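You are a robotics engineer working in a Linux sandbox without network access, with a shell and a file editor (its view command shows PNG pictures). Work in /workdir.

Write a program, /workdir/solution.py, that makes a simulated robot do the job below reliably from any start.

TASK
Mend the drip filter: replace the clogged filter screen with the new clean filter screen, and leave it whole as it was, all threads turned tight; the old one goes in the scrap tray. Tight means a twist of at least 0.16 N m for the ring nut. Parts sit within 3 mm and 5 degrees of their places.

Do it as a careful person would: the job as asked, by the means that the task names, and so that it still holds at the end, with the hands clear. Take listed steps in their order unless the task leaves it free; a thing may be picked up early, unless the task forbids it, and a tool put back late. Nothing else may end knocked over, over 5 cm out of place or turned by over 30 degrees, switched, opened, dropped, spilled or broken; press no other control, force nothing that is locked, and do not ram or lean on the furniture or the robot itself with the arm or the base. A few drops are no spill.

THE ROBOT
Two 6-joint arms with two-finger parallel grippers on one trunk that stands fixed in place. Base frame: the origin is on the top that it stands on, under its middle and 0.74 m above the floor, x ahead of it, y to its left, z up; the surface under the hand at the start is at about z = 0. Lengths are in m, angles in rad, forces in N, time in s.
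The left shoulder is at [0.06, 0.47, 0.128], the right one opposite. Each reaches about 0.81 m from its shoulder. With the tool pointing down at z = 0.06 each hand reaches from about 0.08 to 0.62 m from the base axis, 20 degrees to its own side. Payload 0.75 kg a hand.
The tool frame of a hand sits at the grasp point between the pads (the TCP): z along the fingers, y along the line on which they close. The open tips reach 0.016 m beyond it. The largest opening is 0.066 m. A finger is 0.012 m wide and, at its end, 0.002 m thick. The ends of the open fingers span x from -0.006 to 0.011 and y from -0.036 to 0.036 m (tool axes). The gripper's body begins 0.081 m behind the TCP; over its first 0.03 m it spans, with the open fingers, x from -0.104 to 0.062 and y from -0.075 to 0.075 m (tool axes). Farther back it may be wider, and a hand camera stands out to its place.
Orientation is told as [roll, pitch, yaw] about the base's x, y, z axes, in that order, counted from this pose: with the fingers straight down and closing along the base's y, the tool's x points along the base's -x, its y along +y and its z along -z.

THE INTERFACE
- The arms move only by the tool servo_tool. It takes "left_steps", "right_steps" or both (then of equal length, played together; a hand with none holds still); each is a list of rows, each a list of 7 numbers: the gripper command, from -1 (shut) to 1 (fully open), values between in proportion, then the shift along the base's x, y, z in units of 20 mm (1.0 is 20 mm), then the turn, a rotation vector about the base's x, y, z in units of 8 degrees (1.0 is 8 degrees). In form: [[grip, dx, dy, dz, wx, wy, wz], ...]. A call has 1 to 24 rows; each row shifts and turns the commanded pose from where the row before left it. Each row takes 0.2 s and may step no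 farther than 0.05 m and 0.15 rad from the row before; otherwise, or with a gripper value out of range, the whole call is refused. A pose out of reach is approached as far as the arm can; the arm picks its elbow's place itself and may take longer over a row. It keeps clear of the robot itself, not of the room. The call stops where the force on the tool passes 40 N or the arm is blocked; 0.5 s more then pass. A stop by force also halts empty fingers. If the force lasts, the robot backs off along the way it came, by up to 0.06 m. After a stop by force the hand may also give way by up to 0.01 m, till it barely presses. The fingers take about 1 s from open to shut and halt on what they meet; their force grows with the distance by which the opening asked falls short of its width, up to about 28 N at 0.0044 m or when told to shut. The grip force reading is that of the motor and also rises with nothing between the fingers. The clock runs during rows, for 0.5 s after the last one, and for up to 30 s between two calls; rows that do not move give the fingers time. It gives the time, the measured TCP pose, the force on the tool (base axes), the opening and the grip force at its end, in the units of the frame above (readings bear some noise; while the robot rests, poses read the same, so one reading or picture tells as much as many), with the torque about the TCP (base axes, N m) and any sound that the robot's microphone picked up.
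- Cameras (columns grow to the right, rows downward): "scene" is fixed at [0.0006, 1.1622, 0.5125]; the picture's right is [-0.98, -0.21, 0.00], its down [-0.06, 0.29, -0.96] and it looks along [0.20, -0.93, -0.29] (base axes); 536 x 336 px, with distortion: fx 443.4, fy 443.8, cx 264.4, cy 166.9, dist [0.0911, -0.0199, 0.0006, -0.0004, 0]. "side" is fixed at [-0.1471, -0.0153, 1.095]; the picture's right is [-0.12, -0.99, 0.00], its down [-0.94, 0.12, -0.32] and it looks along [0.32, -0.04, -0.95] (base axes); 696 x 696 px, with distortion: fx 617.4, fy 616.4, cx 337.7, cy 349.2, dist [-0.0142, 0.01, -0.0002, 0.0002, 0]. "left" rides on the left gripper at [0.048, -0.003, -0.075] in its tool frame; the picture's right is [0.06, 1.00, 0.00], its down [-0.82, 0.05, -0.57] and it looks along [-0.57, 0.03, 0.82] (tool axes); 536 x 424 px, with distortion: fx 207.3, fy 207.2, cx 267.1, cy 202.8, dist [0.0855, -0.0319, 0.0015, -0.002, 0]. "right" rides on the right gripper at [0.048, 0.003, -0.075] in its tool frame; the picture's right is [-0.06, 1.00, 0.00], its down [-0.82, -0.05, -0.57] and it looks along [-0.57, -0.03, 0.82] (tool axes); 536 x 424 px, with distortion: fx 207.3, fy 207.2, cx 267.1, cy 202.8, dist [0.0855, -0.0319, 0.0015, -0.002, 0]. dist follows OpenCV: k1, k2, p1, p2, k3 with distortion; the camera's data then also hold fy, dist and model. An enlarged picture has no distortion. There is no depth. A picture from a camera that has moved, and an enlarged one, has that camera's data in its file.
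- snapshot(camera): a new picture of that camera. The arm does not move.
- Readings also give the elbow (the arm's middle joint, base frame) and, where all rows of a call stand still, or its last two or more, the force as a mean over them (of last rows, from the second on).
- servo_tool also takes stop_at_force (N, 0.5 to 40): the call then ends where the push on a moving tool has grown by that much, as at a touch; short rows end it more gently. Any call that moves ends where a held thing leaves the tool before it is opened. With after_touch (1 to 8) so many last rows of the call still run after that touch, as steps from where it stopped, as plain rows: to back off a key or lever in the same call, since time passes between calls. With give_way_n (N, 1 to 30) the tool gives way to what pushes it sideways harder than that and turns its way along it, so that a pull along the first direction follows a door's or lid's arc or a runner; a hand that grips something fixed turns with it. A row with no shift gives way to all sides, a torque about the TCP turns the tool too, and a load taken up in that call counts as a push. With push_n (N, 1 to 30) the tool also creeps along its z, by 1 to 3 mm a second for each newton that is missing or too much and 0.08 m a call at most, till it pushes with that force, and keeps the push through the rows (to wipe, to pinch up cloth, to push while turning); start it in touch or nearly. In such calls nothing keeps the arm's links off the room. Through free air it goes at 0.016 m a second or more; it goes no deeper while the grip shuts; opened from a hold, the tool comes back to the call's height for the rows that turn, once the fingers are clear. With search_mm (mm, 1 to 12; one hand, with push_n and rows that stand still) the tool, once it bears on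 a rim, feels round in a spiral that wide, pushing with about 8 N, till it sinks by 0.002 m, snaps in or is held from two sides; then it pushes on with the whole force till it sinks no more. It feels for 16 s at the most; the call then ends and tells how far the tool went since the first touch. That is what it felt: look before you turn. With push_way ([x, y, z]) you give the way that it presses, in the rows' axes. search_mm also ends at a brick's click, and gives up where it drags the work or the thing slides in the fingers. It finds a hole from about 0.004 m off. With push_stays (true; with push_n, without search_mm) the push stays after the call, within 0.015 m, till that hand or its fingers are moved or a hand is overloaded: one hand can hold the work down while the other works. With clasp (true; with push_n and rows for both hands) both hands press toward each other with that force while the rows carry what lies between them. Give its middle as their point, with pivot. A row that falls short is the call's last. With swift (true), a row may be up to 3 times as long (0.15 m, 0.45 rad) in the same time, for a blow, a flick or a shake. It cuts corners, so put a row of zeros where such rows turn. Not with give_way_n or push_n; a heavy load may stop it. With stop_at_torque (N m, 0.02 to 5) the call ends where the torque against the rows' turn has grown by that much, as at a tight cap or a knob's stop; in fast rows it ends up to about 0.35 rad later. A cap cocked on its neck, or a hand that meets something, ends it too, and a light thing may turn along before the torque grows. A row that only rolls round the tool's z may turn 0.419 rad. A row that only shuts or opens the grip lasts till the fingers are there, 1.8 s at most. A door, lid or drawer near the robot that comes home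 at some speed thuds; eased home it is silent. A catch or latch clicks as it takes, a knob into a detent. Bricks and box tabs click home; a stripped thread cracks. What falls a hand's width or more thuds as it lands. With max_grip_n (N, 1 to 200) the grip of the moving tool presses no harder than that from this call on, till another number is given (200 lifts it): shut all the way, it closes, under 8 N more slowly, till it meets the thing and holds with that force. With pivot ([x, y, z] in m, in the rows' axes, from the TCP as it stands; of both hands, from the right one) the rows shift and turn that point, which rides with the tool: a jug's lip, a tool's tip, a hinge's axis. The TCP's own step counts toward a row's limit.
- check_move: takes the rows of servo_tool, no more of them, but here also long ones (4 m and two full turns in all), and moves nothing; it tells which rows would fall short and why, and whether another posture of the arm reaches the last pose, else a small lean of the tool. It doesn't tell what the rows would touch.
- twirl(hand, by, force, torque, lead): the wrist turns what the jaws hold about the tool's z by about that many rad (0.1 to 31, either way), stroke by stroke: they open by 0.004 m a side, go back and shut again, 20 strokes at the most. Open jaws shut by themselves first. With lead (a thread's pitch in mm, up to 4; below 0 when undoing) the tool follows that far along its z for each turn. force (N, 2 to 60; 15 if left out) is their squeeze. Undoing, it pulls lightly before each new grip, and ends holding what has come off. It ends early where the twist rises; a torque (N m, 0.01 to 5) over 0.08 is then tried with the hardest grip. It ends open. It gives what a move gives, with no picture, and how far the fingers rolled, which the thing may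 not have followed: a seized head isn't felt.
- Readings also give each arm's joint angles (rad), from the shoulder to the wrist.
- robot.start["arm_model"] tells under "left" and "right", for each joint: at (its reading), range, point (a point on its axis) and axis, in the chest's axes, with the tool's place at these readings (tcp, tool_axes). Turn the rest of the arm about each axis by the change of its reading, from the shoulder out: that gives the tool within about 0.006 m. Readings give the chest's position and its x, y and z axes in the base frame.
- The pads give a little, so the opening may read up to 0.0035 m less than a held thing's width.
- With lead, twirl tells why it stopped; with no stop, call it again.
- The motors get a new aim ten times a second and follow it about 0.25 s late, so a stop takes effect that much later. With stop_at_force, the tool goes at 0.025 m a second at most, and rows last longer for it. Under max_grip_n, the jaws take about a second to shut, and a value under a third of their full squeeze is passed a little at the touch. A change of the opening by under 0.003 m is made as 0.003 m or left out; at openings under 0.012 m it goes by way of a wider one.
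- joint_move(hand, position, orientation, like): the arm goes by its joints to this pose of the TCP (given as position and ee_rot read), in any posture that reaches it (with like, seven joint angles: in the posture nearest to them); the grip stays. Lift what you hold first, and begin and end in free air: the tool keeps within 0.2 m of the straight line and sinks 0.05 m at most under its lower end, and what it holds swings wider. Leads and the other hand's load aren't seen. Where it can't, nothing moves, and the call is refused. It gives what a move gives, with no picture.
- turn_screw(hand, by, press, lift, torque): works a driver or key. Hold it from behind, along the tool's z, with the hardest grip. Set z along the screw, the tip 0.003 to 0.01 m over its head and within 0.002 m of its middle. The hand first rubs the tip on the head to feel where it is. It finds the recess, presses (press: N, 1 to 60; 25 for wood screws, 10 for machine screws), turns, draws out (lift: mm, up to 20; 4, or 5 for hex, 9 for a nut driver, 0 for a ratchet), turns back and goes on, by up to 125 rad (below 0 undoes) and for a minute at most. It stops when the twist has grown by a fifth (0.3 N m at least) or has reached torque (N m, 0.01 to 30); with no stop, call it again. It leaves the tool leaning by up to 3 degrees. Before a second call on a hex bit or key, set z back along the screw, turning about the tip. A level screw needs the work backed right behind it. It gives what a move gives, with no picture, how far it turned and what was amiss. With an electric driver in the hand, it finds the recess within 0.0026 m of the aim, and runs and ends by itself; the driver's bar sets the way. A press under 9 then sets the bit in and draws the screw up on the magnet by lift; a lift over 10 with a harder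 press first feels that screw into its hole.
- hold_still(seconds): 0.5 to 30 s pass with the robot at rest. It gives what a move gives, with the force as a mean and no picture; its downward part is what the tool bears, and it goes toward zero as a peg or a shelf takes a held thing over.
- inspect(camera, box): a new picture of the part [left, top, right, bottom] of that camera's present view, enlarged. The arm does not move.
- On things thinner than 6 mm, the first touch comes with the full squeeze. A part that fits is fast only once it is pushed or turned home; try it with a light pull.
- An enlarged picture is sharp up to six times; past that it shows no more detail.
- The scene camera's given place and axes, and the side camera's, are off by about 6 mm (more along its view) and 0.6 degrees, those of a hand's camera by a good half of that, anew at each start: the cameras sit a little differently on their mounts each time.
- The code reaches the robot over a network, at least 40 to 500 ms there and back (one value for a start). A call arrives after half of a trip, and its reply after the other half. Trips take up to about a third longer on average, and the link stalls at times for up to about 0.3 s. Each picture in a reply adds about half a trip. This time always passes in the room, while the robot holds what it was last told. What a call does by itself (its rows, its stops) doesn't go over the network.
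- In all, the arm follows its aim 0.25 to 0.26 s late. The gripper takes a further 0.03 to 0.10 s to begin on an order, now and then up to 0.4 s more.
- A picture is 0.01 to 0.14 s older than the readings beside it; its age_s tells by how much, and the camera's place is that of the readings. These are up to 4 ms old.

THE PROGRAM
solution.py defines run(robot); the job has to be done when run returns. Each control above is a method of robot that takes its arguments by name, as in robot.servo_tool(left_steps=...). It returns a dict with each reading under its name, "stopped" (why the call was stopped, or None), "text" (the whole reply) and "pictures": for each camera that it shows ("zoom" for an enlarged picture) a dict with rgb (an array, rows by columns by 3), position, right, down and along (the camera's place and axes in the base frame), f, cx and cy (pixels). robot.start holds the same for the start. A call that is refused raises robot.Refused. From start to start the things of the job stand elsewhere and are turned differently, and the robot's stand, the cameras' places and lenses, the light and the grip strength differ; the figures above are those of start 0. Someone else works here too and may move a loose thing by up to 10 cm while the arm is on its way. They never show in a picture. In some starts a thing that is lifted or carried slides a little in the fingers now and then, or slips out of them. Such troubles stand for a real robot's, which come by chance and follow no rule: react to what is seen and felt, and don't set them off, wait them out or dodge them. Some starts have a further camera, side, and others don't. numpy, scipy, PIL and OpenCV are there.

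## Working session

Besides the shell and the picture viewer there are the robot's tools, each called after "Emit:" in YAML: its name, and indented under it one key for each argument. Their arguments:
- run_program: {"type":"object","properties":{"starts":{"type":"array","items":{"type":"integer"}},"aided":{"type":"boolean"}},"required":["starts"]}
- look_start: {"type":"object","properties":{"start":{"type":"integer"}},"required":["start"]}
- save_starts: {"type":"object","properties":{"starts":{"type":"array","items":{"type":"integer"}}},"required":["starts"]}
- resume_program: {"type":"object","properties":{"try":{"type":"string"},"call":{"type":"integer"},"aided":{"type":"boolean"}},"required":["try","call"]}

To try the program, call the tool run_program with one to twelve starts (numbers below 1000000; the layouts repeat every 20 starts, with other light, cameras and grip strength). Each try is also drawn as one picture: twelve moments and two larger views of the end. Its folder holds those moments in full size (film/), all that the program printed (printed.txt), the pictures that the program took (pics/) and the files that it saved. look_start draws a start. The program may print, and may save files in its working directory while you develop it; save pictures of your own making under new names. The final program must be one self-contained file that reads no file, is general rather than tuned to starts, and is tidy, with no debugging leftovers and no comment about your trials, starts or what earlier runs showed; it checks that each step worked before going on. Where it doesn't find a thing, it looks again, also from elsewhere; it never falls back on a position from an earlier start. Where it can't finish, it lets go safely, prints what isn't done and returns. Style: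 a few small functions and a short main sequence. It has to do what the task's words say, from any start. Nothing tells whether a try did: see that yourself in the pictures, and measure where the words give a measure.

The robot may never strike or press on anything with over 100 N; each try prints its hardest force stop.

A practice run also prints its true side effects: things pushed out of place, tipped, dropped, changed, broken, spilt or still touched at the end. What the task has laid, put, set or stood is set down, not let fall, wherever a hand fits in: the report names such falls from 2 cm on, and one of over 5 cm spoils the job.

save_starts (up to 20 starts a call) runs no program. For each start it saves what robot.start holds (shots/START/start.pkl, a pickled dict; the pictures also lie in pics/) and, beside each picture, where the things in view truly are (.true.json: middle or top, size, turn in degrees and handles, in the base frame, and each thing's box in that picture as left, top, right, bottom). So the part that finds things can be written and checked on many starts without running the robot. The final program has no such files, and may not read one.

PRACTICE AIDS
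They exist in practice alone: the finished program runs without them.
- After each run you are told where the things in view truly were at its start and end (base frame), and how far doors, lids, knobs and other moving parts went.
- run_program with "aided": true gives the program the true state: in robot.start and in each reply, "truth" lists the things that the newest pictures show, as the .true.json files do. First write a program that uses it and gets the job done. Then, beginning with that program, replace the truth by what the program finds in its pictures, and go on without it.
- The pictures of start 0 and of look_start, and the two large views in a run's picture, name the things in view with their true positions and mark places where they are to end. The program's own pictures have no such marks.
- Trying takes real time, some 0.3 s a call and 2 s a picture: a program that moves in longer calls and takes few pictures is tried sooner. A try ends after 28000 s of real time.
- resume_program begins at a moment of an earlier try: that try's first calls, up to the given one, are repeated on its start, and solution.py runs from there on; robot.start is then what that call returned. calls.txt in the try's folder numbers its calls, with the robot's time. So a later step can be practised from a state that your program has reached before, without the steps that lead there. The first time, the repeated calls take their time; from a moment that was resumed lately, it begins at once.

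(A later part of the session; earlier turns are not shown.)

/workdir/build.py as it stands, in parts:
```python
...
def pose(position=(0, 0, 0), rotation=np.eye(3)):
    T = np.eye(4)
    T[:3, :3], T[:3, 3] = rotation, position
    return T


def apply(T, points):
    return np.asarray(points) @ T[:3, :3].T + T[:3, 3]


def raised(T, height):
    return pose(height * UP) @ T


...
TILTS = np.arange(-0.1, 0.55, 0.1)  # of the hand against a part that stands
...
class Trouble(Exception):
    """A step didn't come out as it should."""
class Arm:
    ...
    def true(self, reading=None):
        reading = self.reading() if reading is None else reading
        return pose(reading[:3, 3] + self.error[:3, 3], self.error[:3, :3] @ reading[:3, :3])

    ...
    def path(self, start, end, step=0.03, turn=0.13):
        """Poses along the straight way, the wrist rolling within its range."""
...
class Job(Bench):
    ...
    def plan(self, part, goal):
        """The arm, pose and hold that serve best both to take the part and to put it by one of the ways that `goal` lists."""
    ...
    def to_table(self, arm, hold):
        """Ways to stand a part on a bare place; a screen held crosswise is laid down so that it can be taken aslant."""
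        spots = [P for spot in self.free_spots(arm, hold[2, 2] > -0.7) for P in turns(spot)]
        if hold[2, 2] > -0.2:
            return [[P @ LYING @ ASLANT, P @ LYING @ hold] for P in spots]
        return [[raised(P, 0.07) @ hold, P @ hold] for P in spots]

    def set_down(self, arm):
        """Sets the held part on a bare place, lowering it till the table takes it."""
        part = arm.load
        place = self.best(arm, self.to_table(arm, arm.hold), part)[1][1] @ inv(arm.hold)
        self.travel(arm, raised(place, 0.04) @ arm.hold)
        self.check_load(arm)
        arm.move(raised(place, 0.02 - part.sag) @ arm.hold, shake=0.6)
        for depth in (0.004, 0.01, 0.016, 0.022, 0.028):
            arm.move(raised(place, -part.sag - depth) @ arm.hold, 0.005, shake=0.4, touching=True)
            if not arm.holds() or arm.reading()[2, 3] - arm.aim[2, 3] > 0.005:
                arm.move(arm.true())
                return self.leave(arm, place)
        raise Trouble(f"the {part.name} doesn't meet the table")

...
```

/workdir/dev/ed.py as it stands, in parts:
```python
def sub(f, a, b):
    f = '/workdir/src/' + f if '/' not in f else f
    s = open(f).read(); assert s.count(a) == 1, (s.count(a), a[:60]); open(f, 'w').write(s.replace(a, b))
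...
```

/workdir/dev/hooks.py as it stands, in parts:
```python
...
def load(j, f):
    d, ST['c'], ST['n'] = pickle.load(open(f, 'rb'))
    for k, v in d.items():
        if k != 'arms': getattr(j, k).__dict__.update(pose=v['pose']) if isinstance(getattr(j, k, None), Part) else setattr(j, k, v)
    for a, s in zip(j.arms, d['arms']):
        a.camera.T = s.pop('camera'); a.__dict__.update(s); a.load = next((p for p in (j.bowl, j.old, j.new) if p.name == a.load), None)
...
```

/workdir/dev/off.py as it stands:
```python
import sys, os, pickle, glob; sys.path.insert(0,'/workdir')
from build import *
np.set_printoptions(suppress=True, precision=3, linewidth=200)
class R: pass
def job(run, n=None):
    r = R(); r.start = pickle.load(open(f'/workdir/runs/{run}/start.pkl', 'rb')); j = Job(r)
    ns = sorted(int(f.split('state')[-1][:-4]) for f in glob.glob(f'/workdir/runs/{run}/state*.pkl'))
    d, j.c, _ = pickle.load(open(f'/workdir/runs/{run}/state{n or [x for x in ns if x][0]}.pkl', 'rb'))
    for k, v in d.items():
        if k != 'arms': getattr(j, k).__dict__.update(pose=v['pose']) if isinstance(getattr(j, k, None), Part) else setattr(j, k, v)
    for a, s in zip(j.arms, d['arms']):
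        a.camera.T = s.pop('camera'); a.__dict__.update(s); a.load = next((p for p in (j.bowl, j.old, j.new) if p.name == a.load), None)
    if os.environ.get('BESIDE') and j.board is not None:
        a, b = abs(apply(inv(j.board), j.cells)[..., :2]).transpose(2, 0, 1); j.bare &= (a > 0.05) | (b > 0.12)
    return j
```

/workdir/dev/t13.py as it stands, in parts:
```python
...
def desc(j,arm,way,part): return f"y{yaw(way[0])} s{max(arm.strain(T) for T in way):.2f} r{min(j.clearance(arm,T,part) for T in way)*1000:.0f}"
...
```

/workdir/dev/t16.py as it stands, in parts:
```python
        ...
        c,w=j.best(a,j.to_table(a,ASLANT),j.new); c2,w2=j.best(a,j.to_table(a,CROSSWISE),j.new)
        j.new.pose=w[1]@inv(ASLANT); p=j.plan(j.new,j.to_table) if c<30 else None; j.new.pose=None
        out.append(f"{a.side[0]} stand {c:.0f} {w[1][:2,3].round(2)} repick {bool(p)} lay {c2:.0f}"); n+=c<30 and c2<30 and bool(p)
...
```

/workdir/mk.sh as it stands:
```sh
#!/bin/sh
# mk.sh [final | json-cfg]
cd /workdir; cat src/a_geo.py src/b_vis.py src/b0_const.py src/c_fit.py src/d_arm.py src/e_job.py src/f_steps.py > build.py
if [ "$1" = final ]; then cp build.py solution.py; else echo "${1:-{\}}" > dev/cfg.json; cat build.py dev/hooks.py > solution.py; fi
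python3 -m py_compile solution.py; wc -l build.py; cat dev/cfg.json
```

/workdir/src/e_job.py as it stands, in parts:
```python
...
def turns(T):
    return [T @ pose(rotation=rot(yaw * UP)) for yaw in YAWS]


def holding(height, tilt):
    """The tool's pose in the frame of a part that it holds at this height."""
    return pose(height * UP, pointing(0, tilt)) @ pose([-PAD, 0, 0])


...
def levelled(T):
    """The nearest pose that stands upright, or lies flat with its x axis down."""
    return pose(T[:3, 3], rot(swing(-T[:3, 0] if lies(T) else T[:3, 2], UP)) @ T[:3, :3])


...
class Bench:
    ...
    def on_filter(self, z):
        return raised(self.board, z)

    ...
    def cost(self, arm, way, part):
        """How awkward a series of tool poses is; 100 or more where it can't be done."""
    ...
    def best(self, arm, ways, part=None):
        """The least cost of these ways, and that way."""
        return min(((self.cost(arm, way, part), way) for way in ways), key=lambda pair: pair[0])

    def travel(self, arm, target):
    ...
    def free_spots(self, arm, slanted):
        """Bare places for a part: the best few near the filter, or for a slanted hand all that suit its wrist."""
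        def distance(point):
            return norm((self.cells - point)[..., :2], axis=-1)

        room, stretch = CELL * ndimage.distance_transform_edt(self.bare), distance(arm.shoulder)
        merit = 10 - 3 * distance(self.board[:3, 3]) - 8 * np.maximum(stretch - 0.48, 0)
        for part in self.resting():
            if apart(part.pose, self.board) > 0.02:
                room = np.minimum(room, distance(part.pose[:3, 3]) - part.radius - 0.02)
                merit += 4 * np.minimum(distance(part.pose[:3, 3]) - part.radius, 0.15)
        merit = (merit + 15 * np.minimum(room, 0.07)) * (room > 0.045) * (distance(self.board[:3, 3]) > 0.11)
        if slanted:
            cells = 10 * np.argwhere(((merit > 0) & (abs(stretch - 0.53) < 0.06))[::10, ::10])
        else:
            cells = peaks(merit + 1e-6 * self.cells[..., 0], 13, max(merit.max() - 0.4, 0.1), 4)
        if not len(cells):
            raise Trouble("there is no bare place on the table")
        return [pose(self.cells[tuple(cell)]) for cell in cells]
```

```bash
cd /workdir && python3 - <<'E'
import sys; sys.path.insert(0,'dev')
from ed import sub
sub('src/e_job.py',"""        if not len(cells):
            raise Trouble("there is no bare place on the table")
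""","")
sub('src/e_job.py',"for way in ways), key=lambda pair: pair[0])\n","for way in ways), key=lambda pair: pair[0], default=(100, None))\n")
sub('src/f_steps.py',"""        place = self.best(arm, self.to_table(arm, arm.hold), part)[1][1] @ inv(arm.hold)
""","""        _, way = self.best(arm, self.to_table(arm, arm.hold), part)
        if way is None:
            raise Trouble("there is no bare place on the table")
        place = way[1] @ inv(arm.hold)
""")
E
cat src/a_geo.py src/b_vis.py src/b0_const.py src/c_fit.py src/d_arm.py src/e_job.py src/f_steps.py > build.py; export BESIDE=1
sed -i 's/j.new.pose=w\[1\]@inv(ASLANT);/w=w or [pose(),pose()]; j.new.pose=w[1]@inv(ASLANT);/' dev/t16.py
python3 dev/t16.py 2>&1 | tail -9 &
cat > dev/t25.py <<'E'
import sys; sys.path.insert(0,'/workdir/dev')
from off import *
from t13 import plan, desc
for r in sys.argv[1:]:
    j=job(glob.glob(f'/workdir/runs/*_start{r}')[0].split('/')[-1])
    j.bowl.pose=j.on_filter(.083); a,P,s=plan(j,j.bowl,j.to_table); j.bowl.pose=P; j.old.pose=None
    print(r,'screen',j.new.pose[:2,3],'in board frame',apply(inv(j.board),j.new.pose[:3,3])[:2],'bowl',P[:2,3])
    o=[]
    for a in j.arms:
        for t in TILTS:
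            h=holding(j.new.grip,t)
            for P in turns(levelled(j.new.pose)):
                w=[P@h,raised(P,.07)@h]; c=j.cost(a,w,j.new)
                if c<30: o.append((round(c,2),a.side,round(t,1),desc(j,a,w,j.new)))
    print(len(o),sorted(o)[:6])
E
python3 dev/t25.py 34 54 374 32 52; wait
python3 - <<'E'
import json
for t in json.load(open('/workdir/shots/14/pics/000_side.true.json'))['things'] if __import__('os').path.exists('/workdir/shots/14/pics/000_side.true.json') else json.load(open('/workdir/shots/14/pics/000_scene.true.json'))['things']:
    print(t['name'],t.get('centre'),t['size'],t['yaw'])
E
```

```text
34 screen [ 0.035 -0.074] in board frame [-0.189 -0.072] bowl [ 0.34 -0.08]
6 [(np.float64(1.18), 'right', np.float64(0.5), 'y135 s0.61 r10'), (np.float64(1.29), 'right', np.float64(0.5), 'y120 s0.78 r8'), (np.float64(1.5), 'right', np.float64(0.5), 'y150 s0.67 r5'), (np.float64(1.71), 'right', np.float64(-0.1), 'y-45 s0.95 r6'), (np.float64(1.88), 'left', np.float64(-0.1), 'y-45 s1.00 r6'), (np.float64(2.57), 'right', np.float64(0.5), 'y105 s0.92 r0')]
54 screen [ 0.044 -0.065] in board frame [-0.179 -0.063] bowl [ 0.345 -0.105]
8 [(np.float64(1.22), 'right', np.float64(-0.1), 'y-30 s0.83 r0'), (np.float64(1.23), 'right', np.float64(0.5), 'y135 s0.60 r9'), (np.float64(1.38), 'right', np.float64(0.5), 'y150 s0.67 r7'), (np.float64(1.4), 'left', np.float64(-0.1), 'y-45 s0.95 r5'), (np.float64(1.51), 'left', np.float64(-0.1), 'y-30 s0.92 r0'), (np.float64(1.6), 'right', np.float64(0.5), 'y120 s0.77 r4')]
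374 screen [ 0.045 -0.062] in board frame [-0.178 -0.059] bowl [ 0.34 -0.08]
8 [(np.float64(1.24), 'right', np.float64(-0.1), 'y-30 s0.83 r0'), (np.float64(1.25), 'right', np.float64(0.5), 'y135 s0.60 r9'), (np.float64(1.31), 'left', np.float64(-0.1), 'y-45 s0.92 r4'), (np.float64(1.34), 'right', np.float64(0.5), 'y150 s0.67 r8'), (np.float64(1.39), 'left', np.float64(-0.1), 'y-30 s0.90 r0'), (np.float64(1.7), 'right', np.float64(0.5), 'y120 s0.77 r3')]
32 screen [0.221 0.006] in board frame [0.047 0.055] bowl [ 0.17  -0.235]
38 [(np.float64(0.49), 'right', np.float64(0.0), 'y0 s0.67 r8'), (np.float64(0.5), 'right', np.float64(0.0), 'y15 s0.68 r8'), (np.float64(0.5), 'right', np.float64(0.1), 'y0 s0.64 r8'), (np.float64(0.51), 'left', np.float64(0.0), 'y0 s0.73 r8'), (np.float64(0.51), 'right', np.float64(0.1), 'y15 s0.62 r8'), (np.float64(0.52), 'left', np.float64(0.0), 'y15 s0.72 r8')]
52 screen [0.216 0.005] in board frame [0.042 0.054] bowl [ 0.17  -0.235]
16 [(np.float64(0.42), 'right', np.float64(0.0), 'y0 s0.67 r9'), (np.float64(0.44), 'right', np.float64(0.1), 'y0 s0.63 r9'), (np.float64(0.45), 'left', np.float64(0.0), 'y0 s0.74 r9'), (np.float64(0.45), 'left', np.float64(0.1), 'y0 s0.71 r9'), (np.float64(0.48), 'right', np.float64(0.2), 'y0 s0.60 r9'), (np.float64(0.5), 'left', np.float64(0.2), 'y0 s0.68 r9')]
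12 l stand 3 [0.59 0.25] repick True lay 2 | r stand 100 [0. 0.] repick False lay 100
13 l stand 3 [0.6  0.31] repick True lay 2 | r stand 3 [ 0.6  -0.31] repick True lay 2
14 l stand 3 [0.59 0.25] repick True lay 2 | r stand 3 [ 0.6  -0.36] repick True lay 2
15 l stand 3 [0.6  0.26] repick True lay 2 | r stand 3 [ 0.6  -0.31] repick True lay 2
16 l stand 3 [0.54 0.15] repick True lay 2 | r stand 3 [ 0.6  -0.36] repick True lay 2
17 l stand 3 [0.59 0.35] repick True lay 2 | r stand 3 [ 0.6  -0.44] repick True lay 2
18 l stand 3 [0.6  0.26] repick True lay 2 | r stand 3 [ 0.6  -0.44] repick True lay 2
19 l stand 3 [0.59 0.25] repick True lay 2 | r stand 54 [0.06 0.1 ] repick False lay 52
36 of 40
clean filter screen [0.036, -0.083, 0.043] [0.024, 0.024, 0.085] 168.0
filter bowl [0.22, 0.0, 0.128] [0.047, 0.047, 0.084] -90.0
ring nut [0.22, 0.0, 0.084] [0.059, 0.059, 0.02] -90.0
clogged filter screen [0.22, 0.0, 0.121] [0.024, 0.024, 0.085] -90.0
scrap tray None [0.124, 0.104] -90.0
scrap tray [0.21, 0.22, 0.014] [0.13, 0.11, 0.028] -90.0
drip filter leaflet [0.496, -0.068, 0.133] [0.42, 0.193, 0.265] -87.0
```

```bash
cd /workdir && ./mk.sh final && diff solution.py final_v2.py; awk 'length>135' solution.py | wc -l
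```

```text
1073 build.py
{"faults": {"drop clogged screen": {"n":1,"table":0.03,"lean":0.25}, "drop clean screen": {"n":1,"lean":0.2}, "shift bowl":[0.05,-0.06,0], "shift scrap tray":[0.04,0.06,0]}}
522c522
<         return min(((self.cost(arm, way, part), way) for way in ways), key=lambda pair: pair[0], default=(100, None))
---
>         return min(((self.cost(arm, way, part), way) for way in ways), key=lambda pair: pair[0])
683a684
>         self.bare |= np.max([view.sample(view.table, self.cells) for view in views], axis=0) > 0.5
685,686d685
<         beside_board = (across > 0.05) | (along > 0.12)
<         self.bare |= beside_board & (np.max([view.sample(view.table, self.cells) for view in views], axis=0) > 0.5)
710a710,711
>         if not len(cells):
>             raise Trouble("there is no bare place on the table")
841,844c842
<         _, way = self.best(arm, self.to_table(arm, arm.hold), part)
<         if way is None:
<             raise Trouble("there is no bare place on the table")
<         place = way[1] @ inv(arm.hold)
---
>         place = self.best(arm, self.to_table(arm, arm.hold), part)[1][1] @ inv(arm.hold)
0
```

Emit:
run_program:
  starts: [120012,130032,140000,150002,160003,170007,180014,190017,210018,220019]
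  aided: false

```text
start 120012: the program ran to its end; ended at 651 s after 291 calls; force stops 0; side effects: none; picture: runs/037_start120012/film.png
truly, at the start (base frame, m): clean filter screen middle [0.242, -0.006, 0.043], turned -122.0 degrees; filter bowl middle [0.17, -0.05, 0.128], turned -90.0 degrees; ring nut middle [0.17, -0.05, 0.084], turned -90.0 degrees; clogged filter screen middle [0.17, -0.05, 0.121], turned -90.0 degrees; scrap tray top [0.16, 0.17, 0.004], turned -90.0 degrees; drip filter leaflet middle [0.386, -0.11, 0.133], turned -92.0 degrees; scrap tray middle [0.16, 0.17, 0.014], turned -90.0 degrees
truly, at the end (base frame, m): clean filter screen middle [0.17, -0.05, 0.121], turned -125.0 degrees; filter bowl middle [0.169, -0.05, 0.128], turned -79.0 degrees; ring nut middle [0.17, -0.05, 0.084], turned 13.0 degrees; clogged filter screen middle [0.173, 0.178, 0.016], turned -43.0 degrees; scrap tray top [0.165, 0.167, 0.004], turned -92.0 degrees; drip filter leaflet middle [0.386, -0.11, 0.133], turned -92.0 degrees; scrap tray middle [0.165, 0.167, 0.014], turned -92.0 degrees
The filter is mended.

start 130032: the program ran to its end; ended at 621 s after 269 calls; force stops 0; side effects: none; picture: runs/037_start130032/film.png
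truly, at the start (base frame, m): clean filter screen middle [0.242, -0.006, 0.043], turned -121.0 degrees; filter bowl middle [0.17, -0.05, 0.128], turned -90.0 degrees; ring nut middle [0.17, -0.05, 0.084], turned -90.0 degrees; clogged filter screen middle [0.17, -0.05, 0.121], turned -90.0 degrees; scrap tray top [0.16, 0.17, 0.004], turned -90.0 degrees; drip filter leaflet middle [0.386, -0.11, 0.133], turned -92.0 degrees; scrap tray middle [0.16, 0.17, 0.014], turned -90.0 degrees
truly, at the end (base frame, m): clean filter screen middle [0.17, -0.05, 0.121], turned -124.0 degrees; filter bowl middle [0.169, -0.05, 0.128], turned -68.0 degrees; ring nut middle [0.17, -0.05, 0.084], turned 41.0 degrees; clogged filter screen middle [0.173, 0.169, 0.016], turned -41.0 degrees; scrap tray top [0.16, 0.169, 0.004], turned -90.0 degrees; drip filter leaflet middle [0.386, -0.11, 0.133], turned -92.0 degrees; scrap tray middle [0.16, 0.169, 0.014], turned -90.0 degrees
The filter is mended.

start 140000: the program ran to its end; ended at 617 s after 285 calls; force stops 0; side effects: none; picture: runs/037_start140000/film.png
truly, at the start (base frame, m): clean filter screen middle [0.189, -0.101, 0.043], turned 174.0 degrees; filter bowl middle [0.22, 0.05, 0.128], turned -90.0 degrees; ring nut middle [0.22, 0.05, 0.084], turned -90.0 degrees; clogged filter screen middle [0.22, 0.05, 0.121], turned -90.0 degrees; scrap tray top [0.21, 0.27, 0.004], turned -90.0 degrees; scrap tray middle [0.21, 0.27, 0.014], turned -90.0 degrees; drip filter leaflet middle [0.497, 0.131, 0.133], turned -105.0 degrees
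truly, at the end (base frame, m): clean filter screen middle [0.22, 0.05, 0.121], turned -101.0 degrees; filter bowl middle [0.22, 0.051, 0.128], turned -66.0 degrees; ring nut middle [0.22, 0.05, 0.084], turned 34.0 degrees; clogged filter screen middle [0.224, 0.27, 0.016], turned -37.0 degrees; scrap tray top [0.21, 0.27, 0.004], turned -90.0 degrees; scrap tray middle [0.21, 0.27, 0.014], turned -90.0 degrees; drip filter leaflet middle [0.497, 0.131, 0.133], turned -105.0 degrees
The filter is mended.

start 150002: the program ran to its end; ended at 720 s after 304 calls; force stops 0; side effects: none; picture: runs/037_start150002/film.png
truly, at the start (base frame, m): clean filter screen middle [0.034, -0.098, 0.043], turned 19.0 degrees; filter bowl middle [0.17, 0.0, 0.128], turned -90.0 degrees; ring nut middle [0.17, 0.0, 0.084], turned -90.0 degrees; clogged filter screen middle [0.17, 0.0, 0.121], turned -90.0 degrees; scrap tray top [0.16, 0.22, 0.004], turned -90.0 degrees; drip filter leaflet middle [0.466, -0.039, 0.133], turned -95.0 degrees; scrap tray middle [0.16, 0.22, 0.014], turned -90.0 degrees
truly, at the end (base frame, m): clean filter screen middle [0.17, 0.001, 0.121], turned -22.0 degrees; filter bowl middle [0.17, 0.0, 0.128], turned -100.0 degrees; ring nut middle [0.17, 0.0, 0.084], turned 2.0 degrees; clogged filter screen middle [0.155, 0.22, 0.016], turned -45.0 degrees; scrap tray top [0.16, 0.22, 0.004], turned -90.0 degrees; scrap tray middle [0.16, 0.22, 0.014], turned -90.0 degrees
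The filter is mended.

start 160003: the program ran to its end; ended at 730 s after 284 calls; force stops 0; side effects: none; picture: runs/037_start160003/film.png
truly, at the start (base frame, m): clean filter screen middle [0.3, 0.027, 0.043], turned -123.0 degrees; filter bowl middle [0.22, 0.05, 0.128], turned -90.0 degrees; ring nut middle [0.22, 0.05, 0.084], turned -90.0 degrees; clogged filter screen middle [0.22, 0.05, 0.121], turned -90.0 degrees; scrap tray top [0.21, 0.27, 0.004], turned -90.0 degrees; drip filter leaflet middle [0.479, 0.178, 0.133], turned -94.0 degrees; scrap tray middle [0.21, 0.27, 0.014], turned -90.0 degrees
truly, at the end (base frame, m): clean filter screen middle [0.221, 0.05, 0.121], turned -122.0 degrees; filter bowl middle [0.221, 0.051, 0.128], turned -90.0 degrees; ring nut middle [0.22, 0.05, 0.084], turned 19.0 degrees; clogged filter screen middle [0.206, 0.274, 0.016], turned -47.0 degrees; scrap tray top [0.21, 0.27, 0.004], turned -90.0 degrees; scrap tray middle [0.21, 0.27, 0.014], turned -90.0 degrees; drip filter leaflet middle [0.479, 0.178, 0.133], turned -94.0 degrees
The filter is mended.

start 170007: the program ran to its end; ended at 640 s after 286 calls; force stops 0; side effects: none; picture: runs/037_start170007/film.png
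truly, at the start (base frame, m): clean filter screen middle [0.082, -0.19, 0.043], turned -159.0 degrees; filter bowl middle [0.22, 0.05, 0.128], turned -90.0 degrees; ring nut middle [0.22, 0.05, 0.084], turned -90.0 degrees; clogged filter screen middle [0.22, 0.05, 0.121], turned -90.0 degrees; scrap tray top [0.21, 0.27, 0.004], turned -90.0 degrees; drip filter leaflet middle [0.417, 0.069, 0.133], turned -100.0 degrees; scrap tray middle [0.21, 0.27, 0.014], turned -90.0 degrees
truly, at the end (base frame, m): clean filter screen middle [0.22, 0.05, 0.121], turned -140.0 degrees; filter bowl middle [0.221, 0.05, 0.128], turned -41.0 degrees; ring nut middle [0.22, 0.05, 0.084], turned 18.0 degrees; clogged filter screen middle [0.203, 0.269, 0.016], turned -46.0 degrees; scrap tray top [0.21, 0.27, 0.004], turned -90.0 degrees; scrap tray middle [0.21, 0.27, 0.014], turned -90.0 degrees
The filter is mended.

start 180014: the program ran to its end; ended at 659 s after 298 calls; force stops 0; side effects: none; picture: runs/037_start180014/film.png
truly, at the start (base frame, m): clean filter screen middle [0.036, -0.083, 0.043], turned 168.0 degrees; filter bowl middle [0.22, 0.0, 0.128], turned -90.0 degrees; ring nut middle [0.22, 0.0, 0.084], turned -90.0 degrees; clogged filter screen middle [0.22, 0.0, 0.121], turned -90.0 degrees; scrap tray top [0.21, 0.22, 0.004], turned -90.0 degrees; drip filter leaflet middle [0.496, -0.068, 0.133], turned -87.0 degrees; scrap tray middle [0.21, 0.22, 0.014], turned -90.0 degrees
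truly, at the end (base frame, m): clean filter screen middle [0.22, 0.0, 0.121], turned -168.0 degrees; filter bowl middle [0.221, 0.0, 0.128], turned -104.0 degrees; ring nut middle [0.22, 0.0, 0.084], turned 32.0 degrees; clogged filter screen middle [0.213, 0.215, 0.016], turned -43.0 degrees; scrap tray top [0.21, 0.22, 0.004], turned -90.0 degrees; scrap tray middle [0.21, 0.22, 0.014], turned -90.0 degrees
The filter is mended.

start 190017: the program ran to its end; ended at 683 s after 289 calls; force stops 0; side effects: none; picture: runs/037_start190017/film.png
truly, at the start (base frame, m): clean filter screen middle [0.093, -0.205, 0.043], turned -120.0 degrees; filter bowl middle [0.27, 0.0, 0.128], turned -90.0 degrees; ring nut middle [0.27, 0.0, 0.084], turned -90.0 degrees; clogged filter screen middle [0.27, 0.0, 0.121], turned -90.0 degrees; scrap tray top [0.26, 0.22, 0.004], turned -90.0 degrees; drip filter leaflet middle [0.489, 0.012, 0.133], turned -89.0 degrees; scrap tray middle [0.26, 0.22, 0.014], turned -90.0 degrees
truly, at the end (base frame, m): clean filter screen middle [0.271, 0.0, 0.121], turned -108.0 degrees; filter bowl middle [0.27, 0.0, 0.128], turned -128.0 degrees; ring nut middle [0.27, 0.0, 0.084], turned -173.0 degrees; clogged filter screen middle [0.257, 0.226, 0.016], turned -48.0 degrees; scrap tray top [0.26, 0.22, 0.004], turned -90.0 degrees; scrap tray middle [0.26, 0.22, 0.014], turned -90.0 degrees
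The filter is mended.

start 210018: the program ran to its end; ended at 714 s after 313 calls; force stops 0; side effects: none; picture: runs/037_start210018/film.png
truly, at the start (base frame, m): clean filter screen middle [0.344, -0.057, 0.043], turned -98.0 degrees; filter bowl middle [0.32, 0.1, 0.128], turned -90.0 degrees; ring nut middle [0.32, 0.1, 0.084], turned -90.0 degrees; clogged filter screen middle [0.32, 0.1, 0.121], turned -90.0 degrees; scrap tray top [0.31, 0.32, 0.004], turned -90.0 degrees; scrap tray middle [0.31, 0.32, 0.014], turned -90.0 degrees; drip filter leaflet middle [0.519, -0.031, 0.133], turned -88.0 degrees
truly, at the end (base frame, m): clean filter screen middle [0.32, 0.1, 0.121], turned -23.0 degrees; filter bowl middle [0.321, 0.1, 0.128], turned -92.0 degrees; ring nut middle [0.32, 0.1, 0.084], turned 18.0 degrees; clogged filter screen middle [0.31, 0.321, 0.016], turned -44.0 degrees; scrap tray top [0.31, 0.32, 0.004], turned -90.0 degrees; scrap tray middle [0.31, 0.32, 0.014], turned -90.0 degrees
The filter is mended.

start 220019: the program ran to its end; ended at 670 s after 276 calls; force stops 0; side effects: none; picture: runs/037_start220019/film.png
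truly, at the start (base frame, m): clean filter screen middle [0.388, -0.079, 0.043], turned 58.0 degrees; filter bowl middle [0.32, 0.0, 0.128], turned -90.0 degrees; ring nut middle [0.32, 0.0, 0.084], turned -90.0 degrees; clogged filter screen middle [0.32, 0.0, 0.121], turned -90.0 degrees; scrap tray top [0.31, 0.22, 0.004], turned -90.0 degrees; scrap tray middle [0.31, 0.22, 0.014], turned -90.0 degrees; drip filter leaflet middle [0.57, -0.112, 0.133], turned -94.0 degrees
truly, at the end (base frame, m): clean filter screen middle [0.321, 0.0, 0.121], turned 57.0 degrees; filter bowl middle [0.321, 0.0, 0.128], turned -22.0 degrees; ring nut middle [0.32, 0.0, 0.084], turned -1.0 degrees; clogged filter screen middle [0.303, 0.214, 0.016], turned -47.0 degrees; scrap tray middle [0.31, 0.22, 0.014], turned -90.0 degrees
The filter is mended.
```

```bash
cd /workdir; tail -32 runs/037_start190017/calls.txt | cut -c1-200; cat dev/ls.py dev/pic.py mont.py | head -60
```

```text
258 611.0 s servo_tool
259 616.4 s servo_tool
260 617.5 s servo_tool
261 617.6 s snapshot
262 623.3 s servo_tool
263 627.4 s servo_tool
264 628.9 s servo_tool
265 634.3 s servo_tool
266 635.3 s servo_tool
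267 635.5 s snapshot
268 641.1 s servo_tool
269 645.2 s servo_tool
270 646.8 s servo_tool
271 652.2 s servo_tool
272 653.2 s servo_tool
273 653.3 s snapshot
274 659.0 s servo_tool
275 663.0 s servo_tool
276 664.6 s servo_tool
277 667.0 s servo_tool
278 667.8 s servo_tool
279 668.6 s servo_tool
280 669.5 s servo_tool
281 670.3 s servo_tool
282 671.4 s servo_tool
283 671.5 s snapshot
284 672.6 s servo_tool
285 674.0 s servo_tool
286 676.5 s servo_tool
287 678.5 s servo_tool
288 682.4 s servo_tool
289 683.2 s servo_tool
import sys, glob, os
run,a,b=sys.argv[1],float(sys.argv[2]),float(sys.argv[3])
calls=[l.split() for l in open(f'/workdir/runs/{run}/calls.txt') if l[0].isdigit()]
shots=[c for c in calls if c[3].rstrip(':') in ('snapshot','inspect')]
files=[f for f in sorted(glob.glob(f'/workdir/runs/{run}/pics/*.png')) if not os.path.basename(f).startswith('000')]
import json
for c,f in zip(shots,files):
    if a<=float(c[1])<=b:
        j=json.load(open(f[:-4]+'.json')); print(c[0],c[1],os.path.basename(f),[round(x,3) for x in j['position']])
# pic.py run call... : montage of the pictures of these calls
import sys, glob, os, subprocess
def pic(run, n):
    calls=[l.split() for l in open(f'/workdir/runs/{run}/calls.txt') if l[0].isdigit()]
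    shots=[int(c[0]) for c in calls if c[3].rstrip(':') in ('snapshot','inspect')]
    files=[f for f in sorted(glob.glob(f'/workdir/runs/{run}/pics/*.png')) if not os.path.basename(f).startswith('000')]
    assert len(shots)==len(files),(len(shots),len(files))
    return files[shots.index(n)]
if __name__=='__main__':
    fs=[pic(sys.argv[1],int(n)) for n in sys.argv[2:]]; print(fs)
    if os.path.exists('v/m.png'): os.remove('v/m.png')
    subprocess.run(['python3','mont.py',str(min(3,len(fs))),'1']+fs)
import cv2,numpy as np,sys
def mont(ims,n):
    h=max(i.shape[0] for i in ims); w=max(i.shape[1] for i in ims)
    rows=[]
    for r in range(0,len(ims),n):
        row=[cv2.copyMakeBorder(i,0,h-i.shape[0],0,w-i.shape[1],0) for i in ims[r:r+n]]
        while len(row)<n: row.append(np.zeros((h,w,3),np.uint8))
        rows.append(np.hstack(row))
    return np.vstack(rows)
if __name__=='__main__':
    n=int(sys.argv[1]); s=float(sys.argv[2])
    ims=[cv2.imread(f) for f in sys.argv[3:]]
    ims=[cv2.resize(i,None,fx=s,fy=s,interpolation=cv2.INTER_AREA if s<1 else cv2.INTER_CUBIC) for i in ims]
    cv2.imwrite('/workdir/v/m.png',mont(ims,n))
```

View /workdir/runs/037_start190017/film.png

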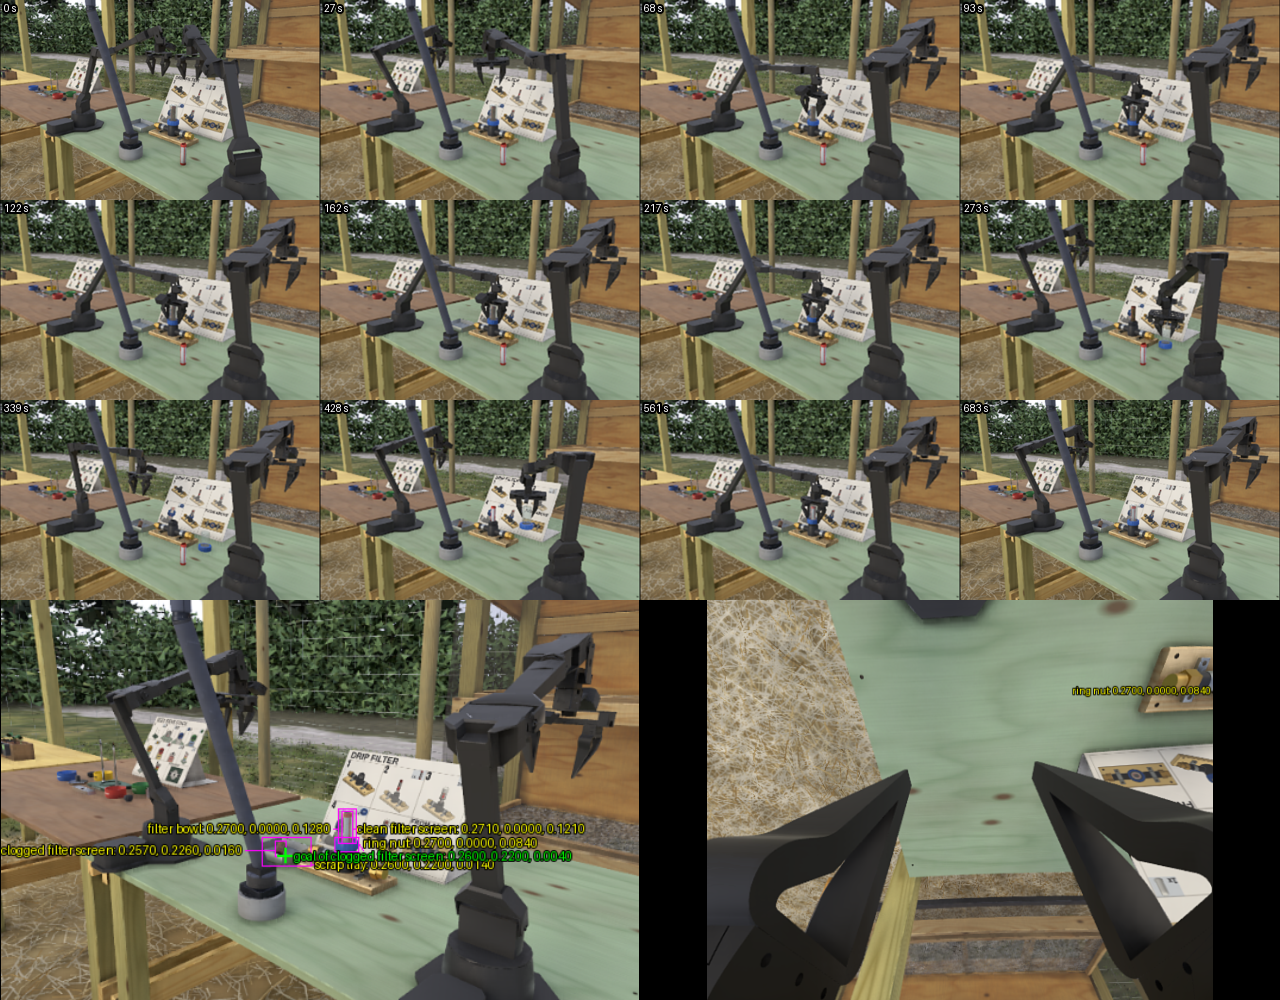

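View /workdir/runs/037_start120012/film.png

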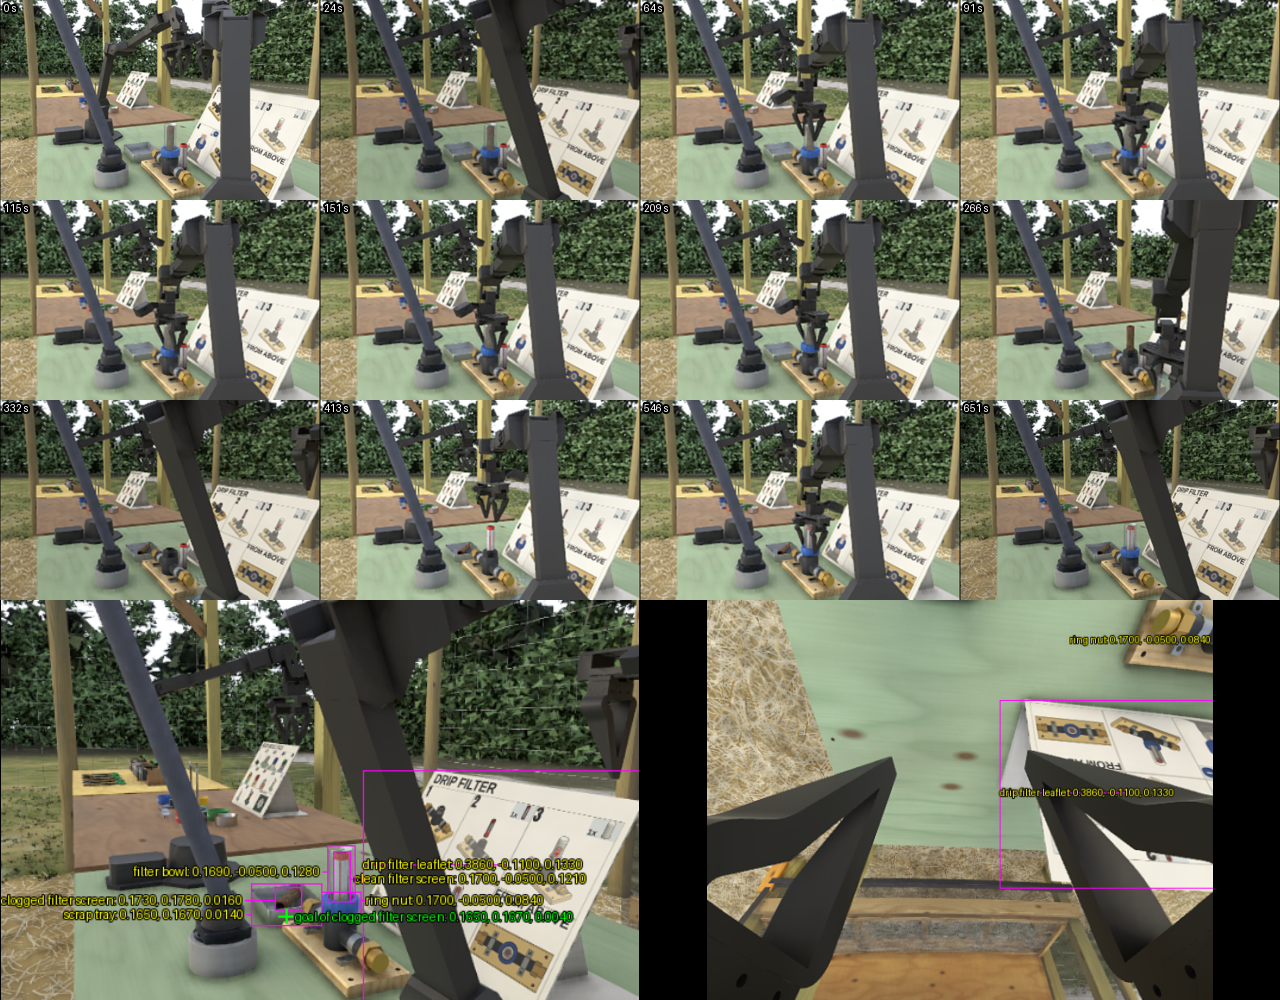

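Emit:
run_program:
  starts: [230001,240004,250005,260006,270008,280009,290010,300011,310013,320015,330016]
  aided: false

```text
start 230001: the program ran to its end; ended at 737 s after 291 calls; force stops 0; side effects: none; picture: runs/038_start230001/film.png
truly, at the start (base frame, m): clean filter screen middle [0.429, -0.016, 0.043], turned -171.0 degrees; filter bowl middle [0.32, 0.0, 0.128], turned -90.0 degrees; ring nut middle [0.32, 0.0, 0.084], turned -90.0 degrees; clogged filter screen middle [0.32, 0.0, 0.121], turned -90.0 degrees; scrap tray top [0.31, 0.22, 0.004], turned -90.0 degrees; scrap tray middle [0.31, 0.22, 0.014], turned -90.0 degrees; drip filter leaflet middle [0.644, 0.005, 0.133], turned -109.0 degrees
truly, at the end (base frame, m): clean filter screen middle [0.32, 0.0, 0.121], turned 161.0 degrees; filter bowl middle [0.319, 0.0, 0.128], turned -45.0 degrees; ring nut middle [0.32, 0.0, 0.084], turned 18.0 degrees; clogged filter screen middle [0.318, 0.215, 0.016], turned -41.0 degrees; scrap tray top [0.31, 0.22, 0.004], turned -90.0 degrees; scrap tray middle [0.31, 0.22, 0.014], turned -90.0 degrees
The filter is mended.

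start 240004: the program ran to its end; ended at 681 s after 308 calls; force stops 0; side effects: none; picture: runs/038_start240004/film.png
truly, at the start (base frame, m): clean filter screen middle [0.185, -0.094, 0.043], turned 92.0 degrees; filter bowl middle [0.32, -0.05, 0.128], turned -90.0 degrees; ring nut middle [0.32, -0.05, 0.084], turned -90.0 degrees; clogged filter screen middle [0.32, -0.05, 0.121], turned -90.0 degrees; scrap tray top [0.31, 0.17, 0.004], turned -90.0 degrees; scrap tray middle [0.31, 0.17, 0.014], turned -90.0 degrees; drip filter leaflet middle [0.577, 0.025, 0.133], turned -107.0 degrees
truly, at the end (base frame, m): clean filter screen middle [0.32, -0.05, 0.121], turned 89.0 degrees; filter bowl middle [0.319, -0.05, 0.128], turned 159.0 degrees; ring nut middle [0.32, -0.05, 0.084], turned -152.0 degrees; clogged filter screen middle [0.314, 0.177, 0.016], turned -136.0 degrees; scrap tray top [0.31, 0.17, 0.004], turned -90.0 degrees; scrap tray middle [0.31, 0.17, 0.014], turned -90.0 degrees
The filter is mended.

start 250005: the program ran to its end; ended at 632 s after 275 calls; force stops 0; side effects: none; picture: runs/038_start250005/film.png
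truly, at the start (base frame, m): clean filter screen middle [0.081, -0.059, 0.043], turned -158.0 degrees; filter bowl middle [0.17, 0.05, 0.128], turned -90.0 degrees; ring nut middle [0.17, 0.05, 0.084], turned -90.0 degrees; clogged filter screen middle [0.17, 0.05, 0.121], turned -90.0 degrees; scrap tray top [0.16, 0.27, 0.004], turned -90.0 degrees; scrap tray middle [0.16, 0.27, 0.014], turned -90.0 degrees
truly, at the end (base frame, m): clean filter screen middle [0.17, 0.05, 0.121], turned -126.0 degrees; filter bowl middle [0.17, 0.05, 0.128], turned -94.0 degrees; ring nut middle [0.17, 0.05, 0.084], turned 26.0 degrees; clogged filter screen middle [0.16, 0.269, 0.016], turned -44.0 degrees; scrap tray top [0.16, 0.269, 0.004], turned -90.0 degrees; scrap tray middle [0.16, 0.269, 0.014], turned -90.0 degrees
The filter is mended.

start 260006: the program ran to its end; ended at 739 s after 293 calls; force stops 0; side effects: none; picture: runs/038_start260006/film.png
truly, at the start (base frame, m): clean filter screen middle [0.215, -0.085, 0.043], turned -83.0 degrees; filter bowl middle [0.27, 0.1, 0.128], turned -90.0 degrees; ring nut middle [0.27, 0.1, 0.084], turned -90.0 degrees; clogged filter screen middle [0.27, 0.1, 0.121], turned -90.0 degrees; scrap tray top [0.26, 0.32, 0.004], turned -90.0 degrees; scrap tray middle [0.26, 0.32, 0.014], turned -90.0 degrees; drip filter leaflet middle [0.59, 0.113, 0.133], turned -86.0 degrees
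truly, at the end (base frame, m): clean filter screen middle [0.27, 0.1, 0.121], turned -36.0 degrees; filter bowl middle [0.27, 0.1, 0.128], turned -65.0 degrees; ring nut middle [0.27, 0.1, 0.084], turned 42.0 degrees; clogged filter screen middle [0.252, 0.318, 0.016], turned -48.0 degrees; scrap tray top [0.26, 0.32, 0.004], turned -90.0 degrees; scrap tray middle [0.26, 0.32, 0.014], turned -90.0 degrees
The filter is mended.

start 270008: the program ran to its end; ended at 706 s after 287 calls; force stops 0; side effects: none; picture: runs/038_start270008/film.png
truly, at the start (base frame, m): clean filter screen middle [0.105, -0.25, 0.043], turned 131.0 degrees; filter bowl middle [0.32, -0.05, 0.128], turned -90.0 degrees; ring nut middle [0.32, -0.05, 0.084], turned -90.0 degrees; clogged filter screen middle [0.32, -0.05, 0.121], turned -90.0 degrees; scrap tray top [0.31, 0.17, 0.004], turned -90.0 degrees; scrap tray middle [0.31, 0.17, 0.014], turned -90.0 degrees; drip filter leaflet middle [0.624, 0.05, 0.133], turned -82.0 degrees
truly, at the end (base frame, m): clean filter screen middle [0.32, -0.05, 0.121], turned 126.0 degrees; filter bowl middle [0.319, -0.05, 0.128], turned -56.0 degrees; ring nut middle [0.32, -0.05, 0.084], turned 25.0 degrees; clogged filter screen middle [0.313, 0.168, 0.016], turned -45.0 degrees; scrap tray top [0.31, 0.17, 0.004], turned -90.0 degrees; scrap tray middle [0.31, 0.17, 0.014], turned -90.0 degrees
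The filter is mended.

start 280009: the program ran to its end; ended at 655 s after 291 calls; force stops 0; side effects: none; picture: runs/038_start280009/film.png
truly, at the start (base frame, m): clean filter screen middle [0.098, -0.05, 0.043], turned -24.0 degrees; filter bowl middle [0.17, 0.0, 0.128], turned -90.0 degrees; ring nut middle [0.17, 0.0, 0.084], turned -90.0 degrees; clogged filter screen middle [0.17, 0.0, 0.121], turned -90.0 degrees; scrap tray top [0.16, 0.22, 0.004], turned -90.0 degrees; drip filter leaflet middle [0.472, 0.056, 0.133], turned -109.0 degrees; scrap tray middle [0.16, 0.22, 0.014], turned -90.0 degrees
truly, at the end (base frame, m): clean filter screen middle [0.17, 0.0, 0.121], turned -9.0 degrees; filter bowl middle [0.171, 0.0, 0.128], turned -85.0 degrees; ring nut middle [0.17, 0.0, 0.084], turned -136.0 degrees; clogged filter screen middle [0.156, 0.216, 0.016], turned -46.0 degrees; scrap tray top [0.16, 0.22, 0.004], turned -90.0 degrees; scrap tray middle [0.16, 0.22, 0.014], turned -90.0 degrees
The filter is mended.

start 290010: the program ran to its end; ended at 764 s after 296 calls; force stops 0; side effects: none; picture: runs/038_start290010/film.png
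truly, at the start (base frame, m): clean filter screen middle [0.043, -0.081, 0.043], turned 74.0 degrees; filter bowl middle [0.17, 0.05, 0.128], turned -90.0 degrees; ring nut middle [0.17, 0.05, 0.084], turned -90.0 degrees; clogged filter screen middle [0.17, 0.05, 0.121], turned -90.0 degrees; scrap tray top [0.16, 0.27, 0.004], turned -90.0 degrees; scrap tray middle [0.16, 0.27, 0.014], turned -90.0 degrees
truly, at the end (base frame, m): clean filter screen middle [0.169, 0.051, 0.121], turned 150.0 degrees; filter bowl middle [0.17, 0.051, 0.128], turned -131.0 degrees; ring nut middle [0.17, 0.05, 0.084], turned -144.0 degrees; clogged filter screen middle [0.154, 0.269, 0.016], turned -48.0 degrees; scrap tray top [0.16, 0.27, 0.004], turned -90.0 degrees; scrap tray middle [0.16, 0.27, 0.014], turned -90.0 degrees
The filter is mended.

start 300011: the program ran to its end; ended at 816 s after 301 calls; force stops 0; side effects: none; picture: runs/038_start300011/film.png
truly, at the start (base frame, m): clean filter screen middle [0.283, -0.247, 0.043], turned -141.0 degrees; filter bowl middle [0.27, 0.0, 0.128], turned -90.0 degrees; ring nut middle [0.27, 0.0, 0.084], turned -90.0 degrees; clogged filter screen middle [0.27, 0.0, 0.121], turned -90.0 degrees; scrap tray top [0.26, 0.22, 0.004], turned -90.0 degrees; scrap tray middle [0.26, 0.22, 0.014], turned -90.0 degrees; drip filter leaflet middle [0.527, 0.056, 0.133], turned -106.0 degrees
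truly, at the end (base frame, m): clean filter screen middle [0.27, 0.0, 0.121], turned -143.0 degrees; filter bowl middle [0.269, 0.0, 0.128], turned 29.0 degrees; ring nut middle [0.27, 0.0, 0.084], turned 153.0 degrees; clogged filter screen middle [0.26, 0.217, 0.016], turned -46.0 degrees; scrap tray top [0.26, 0.22, 0.004], turned -90.0 degrees; scrap tray middle [0.26, 0.22, 0.014], turned -90.0 degrees
The filter is mended.

start 310013: the program ran to its end; ended at 772 s after 292 calls; force stops 0; side effects: none; picture: runs/038_start310013/film.png
truly, at the start (base frame, m): clean filter screen middle [0.356, -0.13, 0.043], turned -5.0 degrees; filter bowl middle [0.27, -0.05, 0.128], turned -90.0 degrees; ring nut middle [0.27, -0.05, 0.084], turned -90.0 degrees; clogged filter screen middle [0.27, -0.05, 0.121], turned -90.0 degrees; scrap tray top [0.26, 0.17, 0.004], turned -90.0 degrees; drip filter leaflet middle [0.571, 0.001, 0.133], turned -96.0 degrees; scrap tray middle [0.26, 0.17, 0.014], turned -90.0 degrees
truly, at the end (base frame, m): clean filter screen middle [0.27, -0.05, 0.121], turned -2.0 degrees; filter bowl middle [0.27, -0.05, 0.128], turned 37.0 degrees; ring nut middle [0.27, -0.05, 0.084], turned 40.0 degrees; clogged filter screen middle [0.264, 0.173, 0.016], turned -44.0 degrees; scrap tray top [0.26, 0.17, 0.004], turned -90.0 degrees; scrap tray middle [0.26, 0.17, 0.014], turned -90.0 degrees
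The filter is mended.

start 320015: the program ran to its end; ended at 647 s after 288 calls; force stops 0; side effects: none; picture: runs/038_start320015/film.png
truly, at the start (base frame, m): clean filter screen middle [0.147, 0.061, 0.043], turned -66.0 degrees; filter bowl middle [0.27, 0.0, 0.128], turned -90.0 degrees; ring nut middle [0.27, 0.0, 0.084], turned -90.0 degrees; clogged filter screen middle [0.27, 0.0, 0.121], turned -90.0 degrees; scrap tray top [0.26, 0.22, 0.004], turned -90.0 degrees; scrap tray middle [0.26, 0.22, 0.014], turned -90.0 degrees; drip filter leaflet middle [0.519, -0.034, 0.133], turned -100.0 degrees
truly, at the end (base frame, m): clean filter screen middle [0.27, 0.0, 0.121], turned -80.0 degrees; filter bowl middle [0.269, 0.0, 0.128], turned -66.0 degrees; ring nut middle [0.27, 0.0, 0.084], turned 41.0 degrees; clogged filter screen middle [0.267, 0.215, 0.016], turned -44.0 degrees; scrap tray top [0.26, 0.22, 0.004], turned -90.0 degrees; scrap tray middle [0.26, 0.22, 0.014], turned -90.0 degrees
The filter is mended.

start 330016: the program ran to its end; ended at 648 s after 274 calls; force stops 0; side effects: none; picture: runs/038_start330016/film.png
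truly, at the start (base frame, m): clean filter screen middle [0.327, -0.243, 0.043], turned -5.0 degrees; filter bowl middle [0.32, -0.1, 0.128], turned -90.0 degrees; ring nut middle [0.32, -0.1, 0.084], turned -90.0 degrees; clogged filter screen middle [0.32, -0.1, 0.121], turned -90.0 degrees; scrap tray top [0.31, 0.12, 0.004], turned -90.0 degrees
truly, at the end (base frame, m): clean filter screen middle [0.32, -0.101, 0.121], turned -94.0 degrees; filter bowl middle [0.319, -0.1, 0.128], turned -36.0 degrees; ring nut middle [0.32, -0.1, 0.084], turned 36.0 degrees; clogged filter screen middle [0.308, 0.121, 0.016], turned -134.0 degrees; scrap tray top [0.31, 0.12, 0.004], turned -90.0 degrees
The filter is mended.
```

```bash
cd /workdir && cp solution.py final_v3.py && rm -rf src_v3 && cp -r src src_v3 && cmp solution.py runs/038_start330016/solution.py && cmp solution.py runs/037_start120012/solution.py && echo same; cat runs/03[78]_*/printed.txt | sort | uniq -c; grep -n -E "open\(|pickle|truth|aided|imwrite|print\(" solution.py; python3 -m pyflakes solution.py 2>/dev/null
```

```text
same
     21 The filter is mended.
1055:                print(f"Trouble: {trouble}.")
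1073:    print("Not done: " + ", ".join(step.__name__.replace("_", " ") for step in steps) if steps else "The filter is mended.")
```

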